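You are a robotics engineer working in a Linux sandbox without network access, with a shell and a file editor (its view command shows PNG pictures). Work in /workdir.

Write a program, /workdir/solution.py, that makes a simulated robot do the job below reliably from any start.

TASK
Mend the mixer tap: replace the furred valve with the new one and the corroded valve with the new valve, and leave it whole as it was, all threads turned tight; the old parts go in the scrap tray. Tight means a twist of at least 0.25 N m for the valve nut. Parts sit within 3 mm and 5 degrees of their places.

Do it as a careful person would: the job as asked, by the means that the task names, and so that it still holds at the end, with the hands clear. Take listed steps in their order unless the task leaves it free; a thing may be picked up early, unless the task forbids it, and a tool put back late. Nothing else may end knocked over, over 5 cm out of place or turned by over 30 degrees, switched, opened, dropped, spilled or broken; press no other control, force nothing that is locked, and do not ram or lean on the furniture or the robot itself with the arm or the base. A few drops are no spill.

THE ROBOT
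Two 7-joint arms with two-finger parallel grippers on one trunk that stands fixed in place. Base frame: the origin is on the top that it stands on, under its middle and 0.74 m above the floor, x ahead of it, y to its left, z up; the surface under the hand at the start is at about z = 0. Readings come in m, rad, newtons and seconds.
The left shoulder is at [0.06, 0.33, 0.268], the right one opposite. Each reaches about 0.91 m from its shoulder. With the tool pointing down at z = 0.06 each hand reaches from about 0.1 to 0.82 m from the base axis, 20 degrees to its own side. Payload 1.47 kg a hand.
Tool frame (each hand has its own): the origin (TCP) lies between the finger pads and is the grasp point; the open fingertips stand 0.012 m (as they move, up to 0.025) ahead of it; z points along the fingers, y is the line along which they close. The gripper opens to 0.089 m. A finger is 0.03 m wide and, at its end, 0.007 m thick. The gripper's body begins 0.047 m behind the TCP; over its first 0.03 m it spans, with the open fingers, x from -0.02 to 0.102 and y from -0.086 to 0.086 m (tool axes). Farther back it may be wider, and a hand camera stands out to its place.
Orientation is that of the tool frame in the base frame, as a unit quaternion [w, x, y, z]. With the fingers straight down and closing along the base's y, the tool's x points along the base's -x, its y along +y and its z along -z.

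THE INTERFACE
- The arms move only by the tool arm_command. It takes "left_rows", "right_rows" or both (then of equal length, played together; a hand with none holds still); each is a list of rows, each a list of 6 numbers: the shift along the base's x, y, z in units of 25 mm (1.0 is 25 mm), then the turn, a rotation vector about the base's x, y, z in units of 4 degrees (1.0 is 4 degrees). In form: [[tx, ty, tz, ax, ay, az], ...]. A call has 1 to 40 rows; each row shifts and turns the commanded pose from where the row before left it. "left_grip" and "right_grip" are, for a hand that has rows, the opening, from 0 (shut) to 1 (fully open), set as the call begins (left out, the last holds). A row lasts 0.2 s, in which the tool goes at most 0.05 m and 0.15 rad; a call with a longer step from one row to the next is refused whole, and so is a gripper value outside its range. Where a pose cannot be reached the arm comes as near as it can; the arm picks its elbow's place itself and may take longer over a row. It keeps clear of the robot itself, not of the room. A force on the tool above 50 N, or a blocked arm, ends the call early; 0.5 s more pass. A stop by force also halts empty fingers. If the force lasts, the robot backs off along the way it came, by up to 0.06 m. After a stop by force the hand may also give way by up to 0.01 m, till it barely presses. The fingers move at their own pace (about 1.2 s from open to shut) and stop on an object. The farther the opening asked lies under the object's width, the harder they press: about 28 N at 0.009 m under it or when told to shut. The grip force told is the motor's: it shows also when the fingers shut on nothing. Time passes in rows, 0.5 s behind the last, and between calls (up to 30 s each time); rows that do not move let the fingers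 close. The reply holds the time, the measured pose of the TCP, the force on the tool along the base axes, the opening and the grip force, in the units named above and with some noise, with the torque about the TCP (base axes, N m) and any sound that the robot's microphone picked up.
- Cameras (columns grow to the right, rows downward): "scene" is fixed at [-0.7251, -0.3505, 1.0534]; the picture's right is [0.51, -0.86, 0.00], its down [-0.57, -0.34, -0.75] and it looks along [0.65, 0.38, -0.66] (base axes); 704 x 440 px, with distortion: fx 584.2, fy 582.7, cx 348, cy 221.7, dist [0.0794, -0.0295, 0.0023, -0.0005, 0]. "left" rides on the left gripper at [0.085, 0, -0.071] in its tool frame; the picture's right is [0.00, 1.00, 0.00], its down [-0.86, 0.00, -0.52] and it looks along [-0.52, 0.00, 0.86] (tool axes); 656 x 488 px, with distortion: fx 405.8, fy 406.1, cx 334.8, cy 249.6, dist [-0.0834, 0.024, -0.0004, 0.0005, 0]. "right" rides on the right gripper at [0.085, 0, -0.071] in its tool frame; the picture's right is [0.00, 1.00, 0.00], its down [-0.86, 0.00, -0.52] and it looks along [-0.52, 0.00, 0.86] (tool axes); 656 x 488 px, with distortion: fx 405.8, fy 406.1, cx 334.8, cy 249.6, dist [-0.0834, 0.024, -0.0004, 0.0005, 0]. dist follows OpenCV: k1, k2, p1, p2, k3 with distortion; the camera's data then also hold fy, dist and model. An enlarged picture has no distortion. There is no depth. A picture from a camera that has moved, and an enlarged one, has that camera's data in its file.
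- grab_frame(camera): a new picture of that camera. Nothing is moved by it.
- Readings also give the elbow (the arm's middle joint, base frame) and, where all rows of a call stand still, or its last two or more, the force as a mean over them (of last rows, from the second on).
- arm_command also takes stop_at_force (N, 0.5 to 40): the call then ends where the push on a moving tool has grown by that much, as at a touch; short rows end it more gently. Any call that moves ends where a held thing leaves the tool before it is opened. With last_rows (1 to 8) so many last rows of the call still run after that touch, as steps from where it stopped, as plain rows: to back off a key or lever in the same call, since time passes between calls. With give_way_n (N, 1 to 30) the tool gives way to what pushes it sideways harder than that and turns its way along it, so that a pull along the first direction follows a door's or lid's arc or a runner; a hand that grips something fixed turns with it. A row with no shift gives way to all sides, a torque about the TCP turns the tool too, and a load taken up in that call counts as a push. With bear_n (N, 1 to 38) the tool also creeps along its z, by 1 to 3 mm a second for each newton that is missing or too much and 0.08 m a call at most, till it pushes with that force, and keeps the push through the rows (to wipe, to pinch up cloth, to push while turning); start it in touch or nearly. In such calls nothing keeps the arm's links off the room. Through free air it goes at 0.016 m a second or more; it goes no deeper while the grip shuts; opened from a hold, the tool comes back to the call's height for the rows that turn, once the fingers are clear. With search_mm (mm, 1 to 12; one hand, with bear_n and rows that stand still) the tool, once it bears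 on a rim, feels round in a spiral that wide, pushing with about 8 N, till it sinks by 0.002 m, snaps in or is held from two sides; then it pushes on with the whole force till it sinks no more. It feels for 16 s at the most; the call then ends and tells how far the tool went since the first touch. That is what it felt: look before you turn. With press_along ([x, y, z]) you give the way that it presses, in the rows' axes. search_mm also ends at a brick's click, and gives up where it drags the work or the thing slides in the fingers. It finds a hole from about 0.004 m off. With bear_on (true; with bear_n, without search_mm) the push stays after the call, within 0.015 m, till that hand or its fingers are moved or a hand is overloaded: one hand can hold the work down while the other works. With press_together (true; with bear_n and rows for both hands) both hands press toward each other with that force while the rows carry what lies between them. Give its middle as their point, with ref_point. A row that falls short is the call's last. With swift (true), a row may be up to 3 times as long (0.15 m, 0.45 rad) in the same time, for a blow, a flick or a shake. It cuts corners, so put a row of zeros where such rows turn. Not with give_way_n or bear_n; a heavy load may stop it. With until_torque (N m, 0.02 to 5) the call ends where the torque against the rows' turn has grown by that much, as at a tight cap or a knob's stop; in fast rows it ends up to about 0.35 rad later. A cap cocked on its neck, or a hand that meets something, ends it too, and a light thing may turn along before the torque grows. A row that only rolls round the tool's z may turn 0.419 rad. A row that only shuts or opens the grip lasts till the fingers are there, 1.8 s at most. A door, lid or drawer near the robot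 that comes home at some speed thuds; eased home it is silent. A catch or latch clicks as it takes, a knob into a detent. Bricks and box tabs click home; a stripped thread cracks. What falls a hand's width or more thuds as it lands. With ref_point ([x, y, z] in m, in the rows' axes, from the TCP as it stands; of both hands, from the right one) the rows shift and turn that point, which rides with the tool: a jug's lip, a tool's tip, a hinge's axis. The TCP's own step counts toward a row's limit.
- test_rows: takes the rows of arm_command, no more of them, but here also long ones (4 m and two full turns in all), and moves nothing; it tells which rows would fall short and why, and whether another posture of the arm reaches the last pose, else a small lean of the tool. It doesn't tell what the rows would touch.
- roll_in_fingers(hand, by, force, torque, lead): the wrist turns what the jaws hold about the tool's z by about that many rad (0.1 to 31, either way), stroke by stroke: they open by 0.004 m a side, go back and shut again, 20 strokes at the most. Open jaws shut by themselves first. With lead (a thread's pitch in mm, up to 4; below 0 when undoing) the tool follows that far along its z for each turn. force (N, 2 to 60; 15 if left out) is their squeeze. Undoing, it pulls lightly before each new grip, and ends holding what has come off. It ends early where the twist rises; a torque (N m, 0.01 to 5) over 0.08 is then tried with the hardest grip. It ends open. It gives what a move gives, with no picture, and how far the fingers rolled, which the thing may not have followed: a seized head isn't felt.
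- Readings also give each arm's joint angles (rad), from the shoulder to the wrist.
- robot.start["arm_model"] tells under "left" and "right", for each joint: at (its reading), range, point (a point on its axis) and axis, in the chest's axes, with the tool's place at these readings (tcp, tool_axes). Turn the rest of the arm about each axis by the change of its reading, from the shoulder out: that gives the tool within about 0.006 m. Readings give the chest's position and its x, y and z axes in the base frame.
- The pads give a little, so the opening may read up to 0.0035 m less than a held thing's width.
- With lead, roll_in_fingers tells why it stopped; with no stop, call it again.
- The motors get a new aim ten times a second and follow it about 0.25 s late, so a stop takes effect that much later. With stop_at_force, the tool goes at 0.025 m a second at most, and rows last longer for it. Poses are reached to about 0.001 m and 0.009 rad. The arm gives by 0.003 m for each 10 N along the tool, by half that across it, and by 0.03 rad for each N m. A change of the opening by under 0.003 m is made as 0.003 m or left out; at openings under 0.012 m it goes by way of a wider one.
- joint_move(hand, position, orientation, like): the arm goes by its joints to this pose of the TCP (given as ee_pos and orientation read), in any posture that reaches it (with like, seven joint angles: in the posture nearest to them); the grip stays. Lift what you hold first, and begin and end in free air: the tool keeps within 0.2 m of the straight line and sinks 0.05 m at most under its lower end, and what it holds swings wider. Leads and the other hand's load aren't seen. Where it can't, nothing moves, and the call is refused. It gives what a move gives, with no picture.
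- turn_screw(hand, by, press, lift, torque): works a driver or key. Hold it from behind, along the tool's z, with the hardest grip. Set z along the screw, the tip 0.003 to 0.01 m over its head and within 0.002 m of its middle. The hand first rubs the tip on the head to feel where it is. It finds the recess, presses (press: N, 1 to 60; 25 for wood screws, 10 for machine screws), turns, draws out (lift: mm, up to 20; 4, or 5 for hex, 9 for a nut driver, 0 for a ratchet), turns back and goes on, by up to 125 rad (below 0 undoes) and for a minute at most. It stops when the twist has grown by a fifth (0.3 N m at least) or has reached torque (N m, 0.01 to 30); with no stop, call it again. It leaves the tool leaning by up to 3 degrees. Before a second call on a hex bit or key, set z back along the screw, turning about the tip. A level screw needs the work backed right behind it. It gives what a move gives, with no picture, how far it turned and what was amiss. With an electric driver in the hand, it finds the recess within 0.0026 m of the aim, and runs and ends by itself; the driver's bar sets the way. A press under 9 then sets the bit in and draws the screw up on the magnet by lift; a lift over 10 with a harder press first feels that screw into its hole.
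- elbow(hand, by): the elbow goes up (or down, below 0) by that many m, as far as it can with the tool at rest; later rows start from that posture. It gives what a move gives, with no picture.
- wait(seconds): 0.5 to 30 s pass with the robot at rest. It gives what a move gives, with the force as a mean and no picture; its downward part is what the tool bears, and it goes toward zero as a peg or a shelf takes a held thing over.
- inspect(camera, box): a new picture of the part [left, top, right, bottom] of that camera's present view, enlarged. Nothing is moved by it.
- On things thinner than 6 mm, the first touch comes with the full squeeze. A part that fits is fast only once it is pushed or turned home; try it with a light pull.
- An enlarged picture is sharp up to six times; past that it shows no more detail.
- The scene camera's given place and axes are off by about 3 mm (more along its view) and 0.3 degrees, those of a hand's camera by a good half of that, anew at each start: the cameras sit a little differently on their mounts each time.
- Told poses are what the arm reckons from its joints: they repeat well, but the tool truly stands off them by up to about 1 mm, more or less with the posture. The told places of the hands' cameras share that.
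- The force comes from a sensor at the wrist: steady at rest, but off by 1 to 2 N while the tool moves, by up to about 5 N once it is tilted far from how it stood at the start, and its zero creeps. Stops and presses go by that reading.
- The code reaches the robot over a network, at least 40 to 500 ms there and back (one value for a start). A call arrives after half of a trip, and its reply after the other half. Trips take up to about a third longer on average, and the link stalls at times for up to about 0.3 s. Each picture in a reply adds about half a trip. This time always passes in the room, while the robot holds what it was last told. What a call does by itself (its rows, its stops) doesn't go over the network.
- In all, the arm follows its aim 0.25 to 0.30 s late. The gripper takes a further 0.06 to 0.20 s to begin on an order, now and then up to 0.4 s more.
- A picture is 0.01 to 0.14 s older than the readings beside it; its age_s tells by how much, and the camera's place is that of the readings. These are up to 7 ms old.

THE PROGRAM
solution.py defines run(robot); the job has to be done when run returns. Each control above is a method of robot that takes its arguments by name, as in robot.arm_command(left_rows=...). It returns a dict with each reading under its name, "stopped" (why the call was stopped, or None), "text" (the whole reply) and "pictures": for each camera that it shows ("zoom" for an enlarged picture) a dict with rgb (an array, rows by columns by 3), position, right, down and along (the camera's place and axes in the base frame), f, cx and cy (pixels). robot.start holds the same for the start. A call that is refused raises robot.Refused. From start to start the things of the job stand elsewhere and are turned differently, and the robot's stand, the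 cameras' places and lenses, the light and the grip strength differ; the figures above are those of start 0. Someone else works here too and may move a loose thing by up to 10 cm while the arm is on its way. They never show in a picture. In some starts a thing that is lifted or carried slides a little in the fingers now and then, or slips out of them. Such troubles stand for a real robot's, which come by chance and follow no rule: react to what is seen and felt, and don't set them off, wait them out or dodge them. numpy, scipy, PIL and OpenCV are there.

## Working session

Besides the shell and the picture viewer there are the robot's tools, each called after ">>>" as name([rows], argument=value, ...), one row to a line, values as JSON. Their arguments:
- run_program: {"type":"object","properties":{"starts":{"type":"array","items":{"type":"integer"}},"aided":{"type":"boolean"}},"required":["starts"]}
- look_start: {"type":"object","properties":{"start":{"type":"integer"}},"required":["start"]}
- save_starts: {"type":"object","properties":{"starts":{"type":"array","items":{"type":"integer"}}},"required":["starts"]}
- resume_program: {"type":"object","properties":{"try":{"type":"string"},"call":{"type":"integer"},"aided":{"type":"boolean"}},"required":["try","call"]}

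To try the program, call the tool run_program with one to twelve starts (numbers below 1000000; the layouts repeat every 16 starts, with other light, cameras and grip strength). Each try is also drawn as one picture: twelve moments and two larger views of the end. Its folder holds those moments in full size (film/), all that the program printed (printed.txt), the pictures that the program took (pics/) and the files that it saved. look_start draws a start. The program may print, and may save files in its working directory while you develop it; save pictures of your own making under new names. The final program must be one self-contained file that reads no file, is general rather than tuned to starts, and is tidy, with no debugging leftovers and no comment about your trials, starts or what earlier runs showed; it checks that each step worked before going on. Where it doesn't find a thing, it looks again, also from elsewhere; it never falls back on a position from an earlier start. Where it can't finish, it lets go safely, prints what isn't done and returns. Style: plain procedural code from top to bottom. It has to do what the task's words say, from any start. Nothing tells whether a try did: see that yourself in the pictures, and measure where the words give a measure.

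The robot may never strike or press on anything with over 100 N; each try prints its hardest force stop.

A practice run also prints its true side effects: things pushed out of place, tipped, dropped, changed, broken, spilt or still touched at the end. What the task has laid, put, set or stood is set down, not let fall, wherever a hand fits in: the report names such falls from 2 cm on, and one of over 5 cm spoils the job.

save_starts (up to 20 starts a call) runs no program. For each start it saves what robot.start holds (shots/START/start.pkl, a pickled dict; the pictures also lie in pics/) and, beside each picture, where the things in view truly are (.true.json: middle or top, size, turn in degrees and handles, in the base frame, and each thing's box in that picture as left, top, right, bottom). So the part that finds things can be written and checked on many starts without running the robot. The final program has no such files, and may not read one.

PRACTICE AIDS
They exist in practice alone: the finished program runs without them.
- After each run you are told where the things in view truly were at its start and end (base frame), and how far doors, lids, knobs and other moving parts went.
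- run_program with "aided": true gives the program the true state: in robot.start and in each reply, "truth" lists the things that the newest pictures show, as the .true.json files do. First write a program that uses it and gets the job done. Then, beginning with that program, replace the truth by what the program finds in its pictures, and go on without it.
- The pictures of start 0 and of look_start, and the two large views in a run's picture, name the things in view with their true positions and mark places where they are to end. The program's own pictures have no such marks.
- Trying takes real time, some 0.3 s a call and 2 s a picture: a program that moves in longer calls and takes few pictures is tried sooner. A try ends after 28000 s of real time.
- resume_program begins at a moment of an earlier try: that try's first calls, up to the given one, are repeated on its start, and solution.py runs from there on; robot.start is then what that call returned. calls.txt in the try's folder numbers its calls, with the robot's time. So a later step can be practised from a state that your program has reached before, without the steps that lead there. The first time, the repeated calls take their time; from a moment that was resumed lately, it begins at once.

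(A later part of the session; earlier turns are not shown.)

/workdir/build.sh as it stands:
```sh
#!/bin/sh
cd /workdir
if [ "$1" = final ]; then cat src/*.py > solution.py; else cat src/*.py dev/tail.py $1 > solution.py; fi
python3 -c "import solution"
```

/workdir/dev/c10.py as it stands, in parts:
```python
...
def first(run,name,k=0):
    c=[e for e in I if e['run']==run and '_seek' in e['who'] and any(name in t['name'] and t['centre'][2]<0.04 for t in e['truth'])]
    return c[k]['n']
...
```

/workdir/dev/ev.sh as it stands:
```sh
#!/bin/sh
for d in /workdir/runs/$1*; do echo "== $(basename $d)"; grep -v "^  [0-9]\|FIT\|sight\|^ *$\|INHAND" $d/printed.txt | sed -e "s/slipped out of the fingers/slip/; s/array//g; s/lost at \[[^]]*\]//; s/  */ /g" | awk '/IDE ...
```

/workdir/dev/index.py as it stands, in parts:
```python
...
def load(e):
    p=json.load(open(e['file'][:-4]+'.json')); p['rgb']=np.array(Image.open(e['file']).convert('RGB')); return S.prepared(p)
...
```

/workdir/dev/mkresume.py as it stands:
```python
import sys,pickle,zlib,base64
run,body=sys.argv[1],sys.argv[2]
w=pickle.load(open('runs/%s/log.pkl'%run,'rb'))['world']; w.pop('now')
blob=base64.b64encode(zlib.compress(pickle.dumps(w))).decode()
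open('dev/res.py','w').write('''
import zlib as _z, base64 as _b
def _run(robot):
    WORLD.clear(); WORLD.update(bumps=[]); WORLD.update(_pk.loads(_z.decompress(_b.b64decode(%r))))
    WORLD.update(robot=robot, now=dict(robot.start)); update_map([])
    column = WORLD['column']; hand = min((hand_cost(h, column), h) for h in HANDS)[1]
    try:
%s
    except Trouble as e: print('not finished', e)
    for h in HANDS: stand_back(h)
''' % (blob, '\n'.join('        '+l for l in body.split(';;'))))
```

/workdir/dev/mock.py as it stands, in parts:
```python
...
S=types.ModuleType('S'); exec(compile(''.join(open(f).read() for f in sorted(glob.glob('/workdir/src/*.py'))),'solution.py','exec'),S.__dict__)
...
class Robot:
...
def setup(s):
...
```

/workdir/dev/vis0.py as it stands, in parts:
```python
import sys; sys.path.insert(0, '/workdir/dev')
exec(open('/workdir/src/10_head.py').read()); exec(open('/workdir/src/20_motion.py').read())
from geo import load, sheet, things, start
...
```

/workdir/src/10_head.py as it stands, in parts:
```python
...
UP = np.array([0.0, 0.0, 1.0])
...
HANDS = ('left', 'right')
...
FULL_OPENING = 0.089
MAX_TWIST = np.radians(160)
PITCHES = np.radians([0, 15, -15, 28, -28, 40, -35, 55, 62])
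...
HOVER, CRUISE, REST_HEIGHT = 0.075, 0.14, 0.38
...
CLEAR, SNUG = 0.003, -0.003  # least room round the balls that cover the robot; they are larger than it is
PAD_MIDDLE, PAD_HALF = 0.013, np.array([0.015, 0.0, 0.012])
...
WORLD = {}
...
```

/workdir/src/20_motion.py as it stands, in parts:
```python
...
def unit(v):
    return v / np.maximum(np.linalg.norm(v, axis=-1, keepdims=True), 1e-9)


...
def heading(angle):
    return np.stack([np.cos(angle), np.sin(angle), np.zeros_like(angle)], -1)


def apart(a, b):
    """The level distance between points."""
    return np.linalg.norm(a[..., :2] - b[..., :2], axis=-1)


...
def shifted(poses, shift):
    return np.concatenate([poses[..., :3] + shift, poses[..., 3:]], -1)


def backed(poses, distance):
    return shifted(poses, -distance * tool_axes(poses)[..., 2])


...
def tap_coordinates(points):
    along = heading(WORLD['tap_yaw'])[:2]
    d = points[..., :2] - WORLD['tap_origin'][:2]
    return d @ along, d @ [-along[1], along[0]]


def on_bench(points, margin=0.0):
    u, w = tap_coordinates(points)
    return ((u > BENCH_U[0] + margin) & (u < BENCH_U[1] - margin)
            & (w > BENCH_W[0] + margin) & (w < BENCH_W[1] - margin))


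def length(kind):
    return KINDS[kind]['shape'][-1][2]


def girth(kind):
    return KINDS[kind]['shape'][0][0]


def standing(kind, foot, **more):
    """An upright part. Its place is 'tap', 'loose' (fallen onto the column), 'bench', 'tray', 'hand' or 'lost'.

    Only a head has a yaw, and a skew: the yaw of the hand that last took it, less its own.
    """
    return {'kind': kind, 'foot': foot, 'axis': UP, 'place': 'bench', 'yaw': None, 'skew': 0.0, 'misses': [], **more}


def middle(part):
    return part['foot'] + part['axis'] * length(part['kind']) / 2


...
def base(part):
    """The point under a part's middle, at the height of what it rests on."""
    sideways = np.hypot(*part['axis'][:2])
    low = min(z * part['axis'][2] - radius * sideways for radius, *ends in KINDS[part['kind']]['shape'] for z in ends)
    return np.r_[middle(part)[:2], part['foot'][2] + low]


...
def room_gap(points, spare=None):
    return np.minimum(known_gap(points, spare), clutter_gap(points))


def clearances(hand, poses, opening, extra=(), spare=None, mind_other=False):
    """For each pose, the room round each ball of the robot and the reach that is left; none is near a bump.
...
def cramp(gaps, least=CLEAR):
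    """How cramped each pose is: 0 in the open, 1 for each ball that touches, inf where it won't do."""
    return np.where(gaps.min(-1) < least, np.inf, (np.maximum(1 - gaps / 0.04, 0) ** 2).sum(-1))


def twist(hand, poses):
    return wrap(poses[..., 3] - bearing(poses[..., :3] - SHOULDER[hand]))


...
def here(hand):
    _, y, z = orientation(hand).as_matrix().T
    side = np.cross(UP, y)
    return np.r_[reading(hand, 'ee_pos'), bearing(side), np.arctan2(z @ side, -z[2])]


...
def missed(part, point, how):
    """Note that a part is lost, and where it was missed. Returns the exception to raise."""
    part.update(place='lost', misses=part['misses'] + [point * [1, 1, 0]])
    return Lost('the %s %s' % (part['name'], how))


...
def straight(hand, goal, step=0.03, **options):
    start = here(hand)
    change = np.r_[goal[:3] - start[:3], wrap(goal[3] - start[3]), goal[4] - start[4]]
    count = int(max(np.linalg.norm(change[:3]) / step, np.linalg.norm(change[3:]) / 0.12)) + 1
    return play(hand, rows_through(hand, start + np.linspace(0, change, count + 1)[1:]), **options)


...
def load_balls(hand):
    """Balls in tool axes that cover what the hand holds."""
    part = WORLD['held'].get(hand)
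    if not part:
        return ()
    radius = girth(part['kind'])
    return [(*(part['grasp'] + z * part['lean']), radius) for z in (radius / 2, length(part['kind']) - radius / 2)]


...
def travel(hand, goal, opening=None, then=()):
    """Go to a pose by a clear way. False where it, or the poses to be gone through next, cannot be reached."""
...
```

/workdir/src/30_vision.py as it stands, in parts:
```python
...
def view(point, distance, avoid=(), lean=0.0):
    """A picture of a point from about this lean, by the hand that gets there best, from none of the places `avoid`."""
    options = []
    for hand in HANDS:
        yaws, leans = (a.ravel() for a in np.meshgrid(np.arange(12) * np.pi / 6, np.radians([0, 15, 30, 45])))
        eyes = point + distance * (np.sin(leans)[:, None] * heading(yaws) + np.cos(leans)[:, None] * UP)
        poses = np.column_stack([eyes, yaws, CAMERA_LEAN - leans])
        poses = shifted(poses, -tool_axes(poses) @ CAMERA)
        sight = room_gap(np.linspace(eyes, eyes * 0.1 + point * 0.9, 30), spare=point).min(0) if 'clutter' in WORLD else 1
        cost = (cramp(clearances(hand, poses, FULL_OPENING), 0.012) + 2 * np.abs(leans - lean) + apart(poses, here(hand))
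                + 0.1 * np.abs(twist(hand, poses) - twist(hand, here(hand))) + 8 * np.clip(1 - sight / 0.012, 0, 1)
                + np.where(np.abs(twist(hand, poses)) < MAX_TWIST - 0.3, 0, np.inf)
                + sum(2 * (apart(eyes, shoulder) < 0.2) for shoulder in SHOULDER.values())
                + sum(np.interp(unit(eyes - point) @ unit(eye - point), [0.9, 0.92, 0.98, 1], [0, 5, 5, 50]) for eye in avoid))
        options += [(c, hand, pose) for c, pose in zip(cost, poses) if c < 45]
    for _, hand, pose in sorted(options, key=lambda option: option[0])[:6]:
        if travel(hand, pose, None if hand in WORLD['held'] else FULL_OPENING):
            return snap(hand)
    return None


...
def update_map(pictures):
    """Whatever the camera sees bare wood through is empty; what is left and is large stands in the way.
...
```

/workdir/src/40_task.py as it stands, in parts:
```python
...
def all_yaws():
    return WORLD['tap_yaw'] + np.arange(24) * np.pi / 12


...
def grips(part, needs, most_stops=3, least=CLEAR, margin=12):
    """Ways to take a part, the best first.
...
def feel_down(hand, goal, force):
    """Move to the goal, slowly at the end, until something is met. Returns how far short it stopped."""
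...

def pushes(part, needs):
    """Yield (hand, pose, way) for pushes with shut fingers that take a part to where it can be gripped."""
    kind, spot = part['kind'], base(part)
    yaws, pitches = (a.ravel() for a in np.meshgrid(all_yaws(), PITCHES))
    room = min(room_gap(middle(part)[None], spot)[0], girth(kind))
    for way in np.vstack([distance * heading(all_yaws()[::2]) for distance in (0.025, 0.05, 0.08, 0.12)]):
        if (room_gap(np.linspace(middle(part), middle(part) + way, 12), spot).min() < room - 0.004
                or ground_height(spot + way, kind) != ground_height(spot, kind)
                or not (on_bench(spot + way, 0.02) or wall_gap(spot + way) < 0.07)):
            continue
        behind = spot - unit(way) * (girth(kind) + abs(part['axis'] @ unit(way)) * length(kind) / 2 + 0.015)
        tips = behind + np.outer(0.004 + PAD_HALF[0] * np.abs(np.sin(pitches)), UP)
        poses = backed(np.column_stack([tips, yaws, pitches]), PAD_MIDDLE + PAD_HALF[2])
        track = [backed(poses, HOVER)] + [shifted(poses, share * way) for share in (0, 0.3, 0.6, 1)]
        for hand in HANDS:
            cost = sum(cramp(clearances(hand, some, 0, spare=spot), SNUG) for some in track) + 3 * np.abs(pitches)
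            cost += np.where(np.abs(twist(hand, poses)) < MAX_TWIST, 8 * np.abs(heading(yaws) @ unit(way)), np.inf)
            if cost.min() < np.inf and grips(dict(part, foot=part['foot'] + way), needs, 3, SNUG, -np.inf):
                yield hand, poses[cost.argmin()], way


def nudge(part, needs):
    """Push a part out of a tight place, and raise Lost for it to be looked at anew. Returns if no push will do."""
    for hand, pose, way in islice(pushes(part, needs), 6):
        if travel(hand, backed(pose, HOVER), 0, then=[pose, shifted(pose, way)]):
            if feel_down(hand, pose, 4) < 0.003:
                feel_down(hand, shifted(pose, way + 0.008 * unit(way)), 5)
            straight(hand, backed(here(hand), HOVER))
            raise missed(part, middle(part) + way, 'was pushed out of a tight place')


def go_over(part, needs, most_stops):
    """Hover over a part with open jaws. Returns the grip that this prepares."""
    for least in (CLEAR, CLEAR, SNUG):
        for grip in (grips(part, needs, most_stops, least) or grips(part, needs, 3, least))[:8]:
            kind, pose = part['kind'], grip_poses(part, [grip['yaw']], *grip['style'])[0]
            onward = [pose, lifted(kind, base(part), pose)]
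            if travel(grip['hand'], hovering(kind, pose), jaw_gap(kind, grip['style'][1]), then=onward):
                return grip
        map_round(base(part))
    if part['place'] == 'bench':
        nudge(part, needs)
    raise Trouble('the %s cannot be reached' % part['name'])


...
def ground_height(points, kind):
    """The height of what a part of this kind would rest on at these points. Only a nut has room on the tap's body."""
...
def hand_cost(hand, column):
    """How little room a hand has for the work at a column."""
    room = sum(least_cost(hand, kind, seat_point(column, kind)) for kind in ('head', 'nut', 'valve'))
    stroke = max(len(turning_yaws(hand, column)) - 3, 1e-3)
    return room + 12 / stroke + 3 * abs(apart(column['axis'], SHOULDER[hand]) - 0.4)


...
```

```bash
cd /workdir && python3 - <<'E'
import re
s=open('src/40_task.py').read()
a=s.index('def pushes('); b=s.index('def go_over(')
s=s[:a]+'''def pushes(part):
    """(cost, hand, pose, way) for pushes with shut fingers that take a part toward open ground, the best first."""
    kind, spot, found = part['kind'], base(part), []
    yaws, pitches = (a.ravel() for a in np.meshgrid(all_yaws(), PITCHES))
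    for way in np.vstack([distance * heading(all_yaws()[::2]) for distance in (0.025, 0.05, 0.08)]):
        room = room_gap(np.linspace(middle(part), middle(part) + way, 9)[:, None] + np.outer([0, 0.06, 0.14], UP), spot)
        gain = np.minimum(room[-1], 0.12).sum() - np.minimum(room[0], 0.12).sum()
        if (gain < 0.005 or room[:, 0].min() < min(room[0, 0], girth(kind)) - 0.004
                or ground_height(spot + way, kind) != ground_height(spot, kind) or not on_bench(spot + way, -0.025)):
            continue
        behind = spot - unit(way) * (girth(kind) + abs(part['axis'] @ unit(way)) * length(kind) / 2 + 0.015)
        tips = behind + np.outer(0.004 + PAD_HALF[0] * np.abs(np.sin(pitches)), UP)
        poses = backed(np.column_stack([tips, yaws, pitches]), PAD_MIDDLE + PAD_HALF[2])
        track = [backed(poses, HOVER)] + [shifted(poses, share * way) for share in (0, 0.3, 0.6, 1)]
        for hand in HANDS:
            cost = sum(cramp(clearances(hand, some, 0, spare=spot), SNUG) for some in track) + 3 * np.abs(pitches)
            cost += np.where(np.abs(twist(hand, poses)) < MAX_TWIST, 8 * np.abs(heading(yaws) @ unit(way)), np.inf)
            found.append((cost.min() - 300 * gain, hand, poses[cost.argmin()], way))
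    return sorted((push for push in found if push[0] < np.inf), key=lambda push: push[0])


def nudge(part):
    """Push a part out of a tight place and raise Lost, so that it is looked at anew. Returns if no push will do."""
    for _, hand, pose, way in pushes(part)[:6]:
        if travel(hand, backed(pose, HOVER), 0, then=[pose, shifted(pose, way)]):
            if feel_down(hand, pose, 4) < 0.003:
                feel_down(hand, shifted(pose, way + 0.006 * unit(way)), 5)
            straight(hand, backed(here(hand), HOVER))
            raise missed(part, middle(part) + way, 'was pushed out of a tight place')


'''+s[b:]
s=s.replace('nudge(part, needs)','nudge(part)')
open('src/40_task.py','w').write(s)
E
cat > dev/t13.py <<'E'
from mock import *
d=pickle.load(open('/workdir/runs/%s/log.pkl'%sys.argv[1],'rb')); W=S.WORLD; W.update(d['world'],bumps=[]); W['robot']=Robot(W['now']); S.update_map([])
p=next(p for p in W['parts'] if p['name']==sys.argv[2])
needs={('left',0.0):0}
for i in range(6):
    print(np.array(S.tap_coordinates(S.middle(p))),len(S.grips(p,needs,3,S.SNUG)))
    P=S.pushes(p)
    if not P: break
    print('  ',*P[0]); p['foot']=p['foot']+P[0][3]
E
cat > dev/t12.py <<'E'
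from mock import *
R=[r for r in pickle.load(open(sys.argv[1],'rb')) if r[-1] is None]
last=None
for s,kind,axis,spot,uw,cl,_ in R:
    if s!=last: rb=setup(s); W=S.WORLD; c=W['column']=W['columns'][0]; hand=min((S.hand_cost(h,c),h) for h in S.HANDS)[1]; last=s
    p=S.standing(kind,spot-axis*S.length(kind)/2,axis=axis,name=kind); p['foot']=p['foot']-S.base(p)[2]*S.UP; W['parts'].append(p); t=time.time()
    needs={(hand,0.0):0}; out='many'
    for i in range(6):
        if S.grips(p,needs,3,S.SNUG,margin=-99): out='snug' if i==0 else 'ok after %d'%i; break
        P=S.pushes(p)
        if not P: out='stuck after %d'%i; break
        p['foot']=p['foot']+P[0][3]
    W['parts'].pop()
    print(s,kind,'%.0f'%axis[2],spot[:2].round(2),uw.round(2),'%.2f'%cl,out,'%.0fs'%(time.time()-t),flush=True)
E
cd dev; python3 t13.py 034_start26 "hot valve" | head -30;  python3 t13.py 034_start55 "cold nut" | head -12;  (python3 t12.py /tmp/a.pkl > /tmp/a.txt 2>&1 &  python3 t12.py /tmp/b.pkl > /tmp/b.txt 2>&1; wait); cat /tmp/a.txt /tmp/b.txt | grep -v snug
```

```text
[0.008 0.09 ] 0
   6.849800608125978 left [0.365 0.305 0.029 3.664 1.082] [-0.    -0.025  0.   ]
[0.033 0.09 ] 0
   10.364784683585373 left [0.35  0.187 0.029 3.141 1.082] [0.013 0.022 0.   ]
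[0.012 0.103] 0
   0.4737107479179059 left [0.348 0.302 0.029 3.664 1.082] [ 0.012 -0.022  0.   ]
[0.033 0.115] 0
   1.3532885265714185 left [ 0.351  0.279  0.033  0.785 -0.611] [ 0.012 -0.022  0.   ]
[0.055 0.128] 1
   10.529363658289615 left [0.353 0.196 0.031 3.141 0.96 ] [ 0.08 -0.    0.  ]
[0.055 0.208] 34
   -22.991133574502463 left [ 0.444  0.182  0.033  0.261 -0.489] [0.069 0.04  0.   ]
[0.155 0.499] 0
   -22.26102544211757 left [ 0.708 -0.204  0.029 -0.785  1.082] [-0.04  -0.069  0.   ]
[0.224 0.459] 13
   -3.8168542859502352 right [ 0.691 -0.284  0.029 -1.309  1.082] [-0.022 -0.013  0.   ]
[0.237 0.438] 13
0 head 0 [0.3  0.03] [0.07 0.15] 0.05 ok after 1 2s
0 head 0 [0.35 0.06] [0.04 0.19] 0.00 stuck after 0 3s
0 head 1 [0.35 0.1 ] [-0.   0.2] 0.02 ok after 1 3s
1 shroud 1 [ 0.32 -0.35] [0.15 0.12] 0.03 ok after 1 2s
1 nut 1 [ 0.3  -0.26] [0.06 0.1 ] 0.06 stuck after 0 1s
1 head -1 [ 0.29 -0.24] [0.04 0.09] 0.08 stuck after 2 5s
1 head 0 [ 0.3  -0.21] [0.01 0.1 ] 0.08 stuck after 1 4s
1 shroud 0 [ 0.33 -0.28] [0.08 0.12] 0.01 ok after 1 3s
2 shroud 0 [0.91 0.  ] [0.4 0.1] 0.07 stuck after 0 2s
4 nut 1 [0.34 0.03] [0.02 0.08] 0.15 ok after 1 3s
7 shroud 1 [ 0.13 -0.02] [-0.08 -0.07] 0.28 stuck after 0 2s
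7 shroud 1 [ 0.27 -0.13] [0.03 0.07] 0.10 stuck after 1 5s
7 head -1 [ 0.28 -0.23] [0.13 0.08] 0.05 stuck after 0 1s
8 nut 1 [ 0.44 -0.14] [0.04 0.19] 0.03 ok after 1 3s
9 valve 0 [ 0.43 -0.2 ] [0.25 0.18] 0.00 ok after 1 4s
10 head 1 [0.33 0.29] [-0.04  0.08] 0.21 ok after 1 2s
14 nut 1 [0.67 0.04] [0.06 0.42] 0.02 stuck after 1 3s
14 shroud 1 [0.33 0.1 ] [0.   0.07] 0.13 ok after 3 9s
```

```bash
cd /workdir && cat > /tmp/e.py <<'E'
import sys; sys.path.insert(0,'dev'); from sub import sub
sub('src/40_task.py',
"""                feel_down(hand, shifted(pose, way + 0.006 * unit(way)), 5)
            straight(hand, backed(here(hand), HOVER))
""","""                feel_down(hand, shifted(pose, way + 0.006 * unit(way)), 5)
                straight(hand, pose)
            straight(hand, backed(pose, HOVER))
""")
E
python3 /tmp/e.py; ./build.sh dev/res.py
```

```text
(no output)
```

>>> resume_program(try="034_start26", call=340, aided=true)

```text
start 26: the program ran to its end; ended at 688 s after 32 calls; force stops 2, the hardest at 66 N; side effects: tap worn hot was dropped, not set down; picture: runs/037_start26/film.png
truly, at the start (base frame, m): tap shroud middle [0.255, 0.34, 0.117], turned -90.0 degrees; new valve middle [0.319, 0.332, 0.033], turned -114.0 degrees; tap shroud middle [0.255, 0.16, 0.117], turned -90.0 degrees; hot tap head middle [0.255, 0.34, 0.15], turned -90.0 degrees; cold tap head middle [0.255, 0.16, 0.15], turned -90.0 degrees; tap scrap top [0.154, -0.053, 0.004], turned -126.0 degrees; mixer tap leaflet middle [0.524, -0.109, 0.133], turned -78.0 degrees; valve block middle [0.255, 0.53, 0.008], turned -90.0 degrees
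truly, at the end (base frame, m): tap shroud middle [0.398, 0.411, 0.015], turned -109.0 degrees; new valve middle [0.319, 0.332, 0.033], turned -114.0 degrees; tap shroud middle [0.255, 0.16, 0.117], turned -90.0 degrees; valve nut middle [0.33, 0.655, 0.008], turned -109.0 degrees; hot tap head middle [0.534, 0.438, 0.022], turned -78.0 degrees; cold tap head middle [0.255, 0.16, 0.15], turned -90.0 degrees; furred valve middle [0.346, 0.244, 0.012], turned -134.0 degrees; tap scrap top [0.154, -0.053, 0.004], turned -126.0 degrees; mixer tap leaflet middle [0.524, -0.109, 0.133], turned -78.0 degrees
```

```bash
cd /workdir && grep -v '^ *$' runs/037_start26/printed.txt | sed 's/head pan, tilt: \[[^]]*\]//' | cut -c1-290
```

```text
  2 l 617 40 [0.4221 0.3376 0.0631 -150 62] j3 -1.74 F[0.2 -1.8 0.0] Tz -0.23 op 0.0000 g 20 travel<nudge<go_over<pick_up 
  3 l 618 1 [0.4220 0.3375 0.0639 -150 62] j3 -1.74 F[0.3 -1.8 0.2] Tz -0.24 op 0.0000 g 20 travel<nudge<go_over<pick_up 
  5 l 624 25 [0.3657 0.3055 0.0292 -150 62] j3 -1.80 F[0.4 -1.6 -0.1] Tz -0.23 op 0.0000 g 20 feel_down<nudge<go_over<pick_up 
  6 l 628 16 [0.3655 0.2732 0.0288 -150 62] j3 -1.80 F[0.3 -1.8 -0.1] Tz -0.23 op 0.0000 g 20 feel_down<nudge<go_over<pick_up 
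  7 l 629 2 [0.3640 0.3047 0.0290 -150 62] j3 -1.80 F[0.2 -2.0 0.2] Tz -0.25 op 0.0000 g 20 straight<nudge<go_over<pick_up 
  8 l 630 3 [0.4229 0.3378 0.0646 -150 62] j3 -1.74 F[0.3 -1.6 0.1] Tz -0.21 op 0.0000 g 20 straight<nudge<go_over<pick_up 
the hot valve was pushed out of a tight place
  10 l 634 17 [0.3901 0.3370 0.2958 -150 -0] j3 -0.87 F[0.3 -0.2 0.5] Tz 0.00 op 0.0888 g 0 travel<view<search<seek 
  11 l 637 JM [0.3776 0.2365 0.2950 -150 -0] j3 -0.01 F[0.4 -0.3 0.6] Tz 0.00 op 0.0888 g 0 travel<view<search<seek 
  13 l 639 7 [0.3770 0.2361 0.2959 -150 31] j3 -0.23 F[0.0 -0.9 0.3] Tz -0.06 op 0.0888 g 0 travel<view<search<seek 
  14 pic left snap<view<search<seek
   sight 0.60[0.36 0.23 0.05] 0.52[0.25 0.51 0.  ] 0.25[0.44 0.26 0.05] 0.24[0.29 0.38 0.08]
  16 l 646 12 [0.3307 0.1792 0.1594 -120 -14] j3 0.40 F[0.4 -0.1 0.4] Tz 0.01 op 0.0888 g 0 travel<view<search<seek 
  17 pic left snap<view<search<seek
  19 l 648 7 [0.3315 0.1795 0.2806 -120 -0] j3 0.18 F[0.4 -0.2 0.4] Tz 0.00 op 0.0888 g 0 travel<view<search<seek 
  20 l 652 JM [0.3625 0.2656 0.2799 30 -0] j3 0.01 F[0.2 -0.3 0.4] Tz -0.01 op 0.0888 g 0 travel<view<search<seek 
  22 l 654 8 [0.4090 0.2553 0.1589 30 -14] j3 -0.07 F[0.1 -0.8 0.5] Tz -0.03 op 0.0888 g 0 travel<view<search<seek 
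  23 pic left snap<view<search<seek
   IDENT 3 [0.36  0.228 0.052] 0.68 (array([0.347, 0.244, 0.012]), array([-0.72,  0.7 ,  0.  ]), 'bench')
   SEEK hot valve lost at [0.346 0.218 0.   ] -> bench [0.3468 0.2438 0.012 ] tilt 90 truth ('furred valve', [0.346, 0.244, 0.012], 90, -134.0)
  25 l 677 40 [0.4102 0.2534 0.1594 29 -14] j3 -0.07 F[2.7 -1.3 0.2] Tz -0.21 op 0.0283 g 28 travel<nudge<go_over<pick_up  | stops so far: 1, the hardest at 66 N | stopped in row 3 (left hand): the force on the tool passed its limit at 66 N (
  26 l 678 1 [0.4102 0.2535 0.1596 29 -14] j3 -0.07 F[1.7 -4.8 0.2] Tz -0.39 op 0.0283 g 28 recoil<travel<nudge<go_over  | stops so far: 1, the hardest at 66 N
  28 l 682 6 [0.4907 0.2756 0.1419 11 -1] j3 -0.06 F[0.5 -0.5 0.5] Tz 0.00 op 0.0000 g 20 travel<nudge<go_over<pick_up  | stops so far: 1, the hardest at 66 N | stopped in row 6 (left hand): the held thing left the tool
  29 l 683 4 [0.4373 0.2586 0.1531 21 -4] j3 -0.04 F[2.9 -0.8 0.2] Tz 0.02 op 0.0000 g 20 recoil<travel<nudge<go_over  | stops so far: 2, the hardest at 66 N | stopped in row 4 (left hand): the force on the tool passed its limit at 50 N (
not finished the left arm was stopped on its way
  30 l 684 1 [0.4366 0.2588 0.1527 21 -4] j3 -0.04 F[0.5 -0.2 0.1] Tz -0.01 op 0.0199 g 0 set_jaws<stand_back  | stops so far: 2, the hardest at 66 N
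  32 l 688 13 [0.3877 0.2416 0.3802 17 -0] j3 0.02 F[0.7 -0.3 0.1] Tz 0.01 op 0.0199 g 0 retire<withdraw<stand_back  | stops so far: 2, the hardest at 66 N
cpu 41
```

```bash
cd /workdir && cat > /tmp/e.py <<'E'
import sys; sys.path.insert(0,'dev'); from sub import sub
sub('src/20_motion.py',
'''    """Balls in tool axes that cover what the hand holds."""
    part = WORLD['held'].get(hand)
    if not part:
        return ()
''','''    """Balls in tool axes that cover what the hand holds, or else the space in which its fingers shut."""
    part = WORLD['held'].get(hand)
    if not part:
        return [(0, 0, 0.01, 0.016), (0, 0, -0.018, 0.018)]
''')
sub('src/30_vision.py',
"""        cost = (cramp(clearances(hand, poses, FULL_OPENING), 0.012) + 2 * np.abs(leans - lean) + apart(poses, here(hand))
""","""        cost = (cramp(clearances(hand, poses, FULL_OPENING, load_balls(hand)), 0.012)
                + 2 * np.abs(leans - lean) + apart(poses, here(hand))
""")
sub('src/40_task.py',
"""        behind = spot - unit(way) * (girth(kind) + abs(part['axis'] @ unit(way)) * length(kind) / 2 + 0.015)
""","""        slant = part['axis'] @ unit(way) * length(kind)
        behind = spot - part['axis'] * [1, 1, 0] * slant / 3 - unit(way) * (girth(kind) + abs(slant) / 12 + 0.012)
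""","shifted(pose, way + 0.006 * unit(way))","shifted(pose, way + 0.008 * unit(way))")
E
python3 /tmp/e.py; cd dev;  python3 t13.py 034_start26 "hot valve" | head -30;  python3 t13.py 034_start55 "cold nut" | head -4; cd ..; ./build.sh dev/res.py
```

```text
[0.008 0.09 ] 0
   6.6775331939156715 left [0.335 0.295 0.029 3.664 1.082] [ 0.012 -0.022  0.   ]
[0.03  0.103] 0
   10.34985026753736 left [ 0.325  0.264  0.033  1.046 -0.611] [ 0.022 -0.013  0.   ]
[0.043 0.124] 0
   8.583485354256348 left [ 0.35   0.264  0.033  1.57  -0.611] [ 0.012 -0.022  0.   ]
[0.064 0.137] 2
[0.155 0.499] 0
   -39.8476089452652 left [ 0.715 -0.221  0.029 -0.785  1.082] [-0.069 -0.04   0.   ]
[0.195 0.43 ] 26
   10.079873611723343 right [ 0.634 -0.31   0.029 -1.571  1.082] [-0.    0.08  0.  ]
```

>>> resume_program(try="034_start26", call=340, aided=true)

```text
start 26: the program ran to its end; ended at 1284 s after 323 calls; force stops 0; side effects: none; picture: runs/038_start26/film.png
truly, at the start (base frame, m): tap shroud middle [0.255, 0.34, 0.117], turned -90.0 degrees; new valve middle [0.319, 0.332, 0.033], turned -114.0 degrees; tap shroud middle [0.255, 0.16, 0.117], turned -90.0 degrees; hot tap head middle [0.255, 0.34, 0.15], turned -90.0 degrees; cold tap head middle [0.255, 0.16, 0.15], turned -90.0 degrees; tap scrap top [0.154, -0.053, 0.004], turned -126.0 degrees; mixer tap leaflet middle [0.524, -0.109, 0.133], turned -78.0 degrees; valve block middle [0.255, 0.53, 0.008], turned -90.0 degrees
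truly, at the end (base frame, m): new valve middle [0.188, 0.548, 0.033], turned -4.0 degrees; tap shroud middle [0.256, 0.34, 0.117], turned -49.0 degrees; tap shroud middle [0.255, 0.16, 0.117], turned -90.0 degrees; hot tap head middle [0.255, 0.34, 0.15], turned -90.0 degrees; cold tap head middle [0.255, 0.16, 0.15], turned -90.0 degrees; furred valve middle [0.153, -0.053, 0.037], turned 16.0 degrees; tap scrap top [0.154, -0.053, 0.004], turned -126.0 degrees; mixer tap leaflet middle [0.524, -0.109, 0.133], turned -78.0 degrees; valve block middle [0.255, 0.53, 0.008], turned -90.0 degrees
```

```bash
cd /workdir && dev/ev.sh 038; python3 dev/mkresume.py 034_start55 "for p in (column['nut'], column['shroud'], column['head']): persist(fit, hand, column, p);;persist(check_tray, [c['valve'] for c in WORLD['columns']])" && ./build.sh dev/res.py
```

```text
== 038_start26
the hot valve was pushed out of a tight place | id0.66  -> bench [0.3462 0.2408 0.012 ] tilt 90 truth ('furred valve', [0.345, 0.241, 0.012], 90, -126.0)
the hot valve was pushed out of a tight place | id0.77  -> bench [0.3486 0.2332 0.012 ] tilt 90 truth ('furred valve', [0.348, 0.234, 0.012], 90, -120.0)
the hot valve was pushed out of a tight place | id0.71  -> bench [0.35 0.2272 0.012 ] tilt 90 truth ('furred valve', [0.35, 0.227, 0.012], 90, -113.0)
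the hot valve was pushed out of a tight place | id0.68  -> bench [0.3643 0.2334 0.012 ] tilt 90 truth ('furred valve', [0.364, 0.234, 0.012], 90, -134.0)
the hot valve was pushed out of a tight place | id0.62  -> bench [0.3947 0.2208 0.012 ] tilt 90 truth ('furred valve', [0.395, 0.221, 0.012], 90, 168.0)
cpu 146 | 
```

>>> resume_program(try="034_start55", call=1143, aided=true)

```text
start 55: the program ran to its end; ended at 3611 s after 621 calls; force stops 0; side effects: tap worn hot was dropped, not set down; picture: runs/039_start55/film.png
truly, at the start (base frame, m): new valve middle [0.024, 0.218, 0.033], turned -25.0 degrees; tap shroud middle [0.205, -0.01, 0.117], turned -90.0 degrees; new valve middle [0.098, -0.077, 0.033], turned 91.0 degrees; tap shroud middle [0.205, -0.19, 0.117], turned -90.0 degrees; hot tap head middle [0.205, -0.01, 0.15], turned -90.0 degrees; cold tap head middle [0.205, -0.19, 0.15], turned -90.0 degrees; mixer tap leaflet middle [0.452, -0.417, 0.133], turned -80.0 degrees; scrap tray middle [0.198, -0.394, 0.014], turned -111.0 degrees
truly, at the end (base frame, m): new valve middle [0.043, 0.132, 0.012], turned 41.0 degrees; tap shroud middle [0.311, 0.161, 0.015], turned -97.0 degrees; new valve middle [0.05, -0.031, 0.012], turned -23.0 degrees; tap shroud middle [0.205, -0.191, 0.117], turned -101.0 degrees; valve nut middle [0.448, 0.042, 0.008], turned -21.0 degrees; hot tap head middle [0.205, -0.01, 0.15], turned -88.0 degrees; cold tap head middle [0.205, -0.19, 0.15], turned -90.0 degrees; furred valve middle [0.182, -0.426, 0.037], turned 131.0 degrees; corroded valve middle [0.204, -0.367, 0.037], turned 112.0 degrees; tap scrap top [0.194, -0.396, 0.004], turned -111.0 degrees
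```

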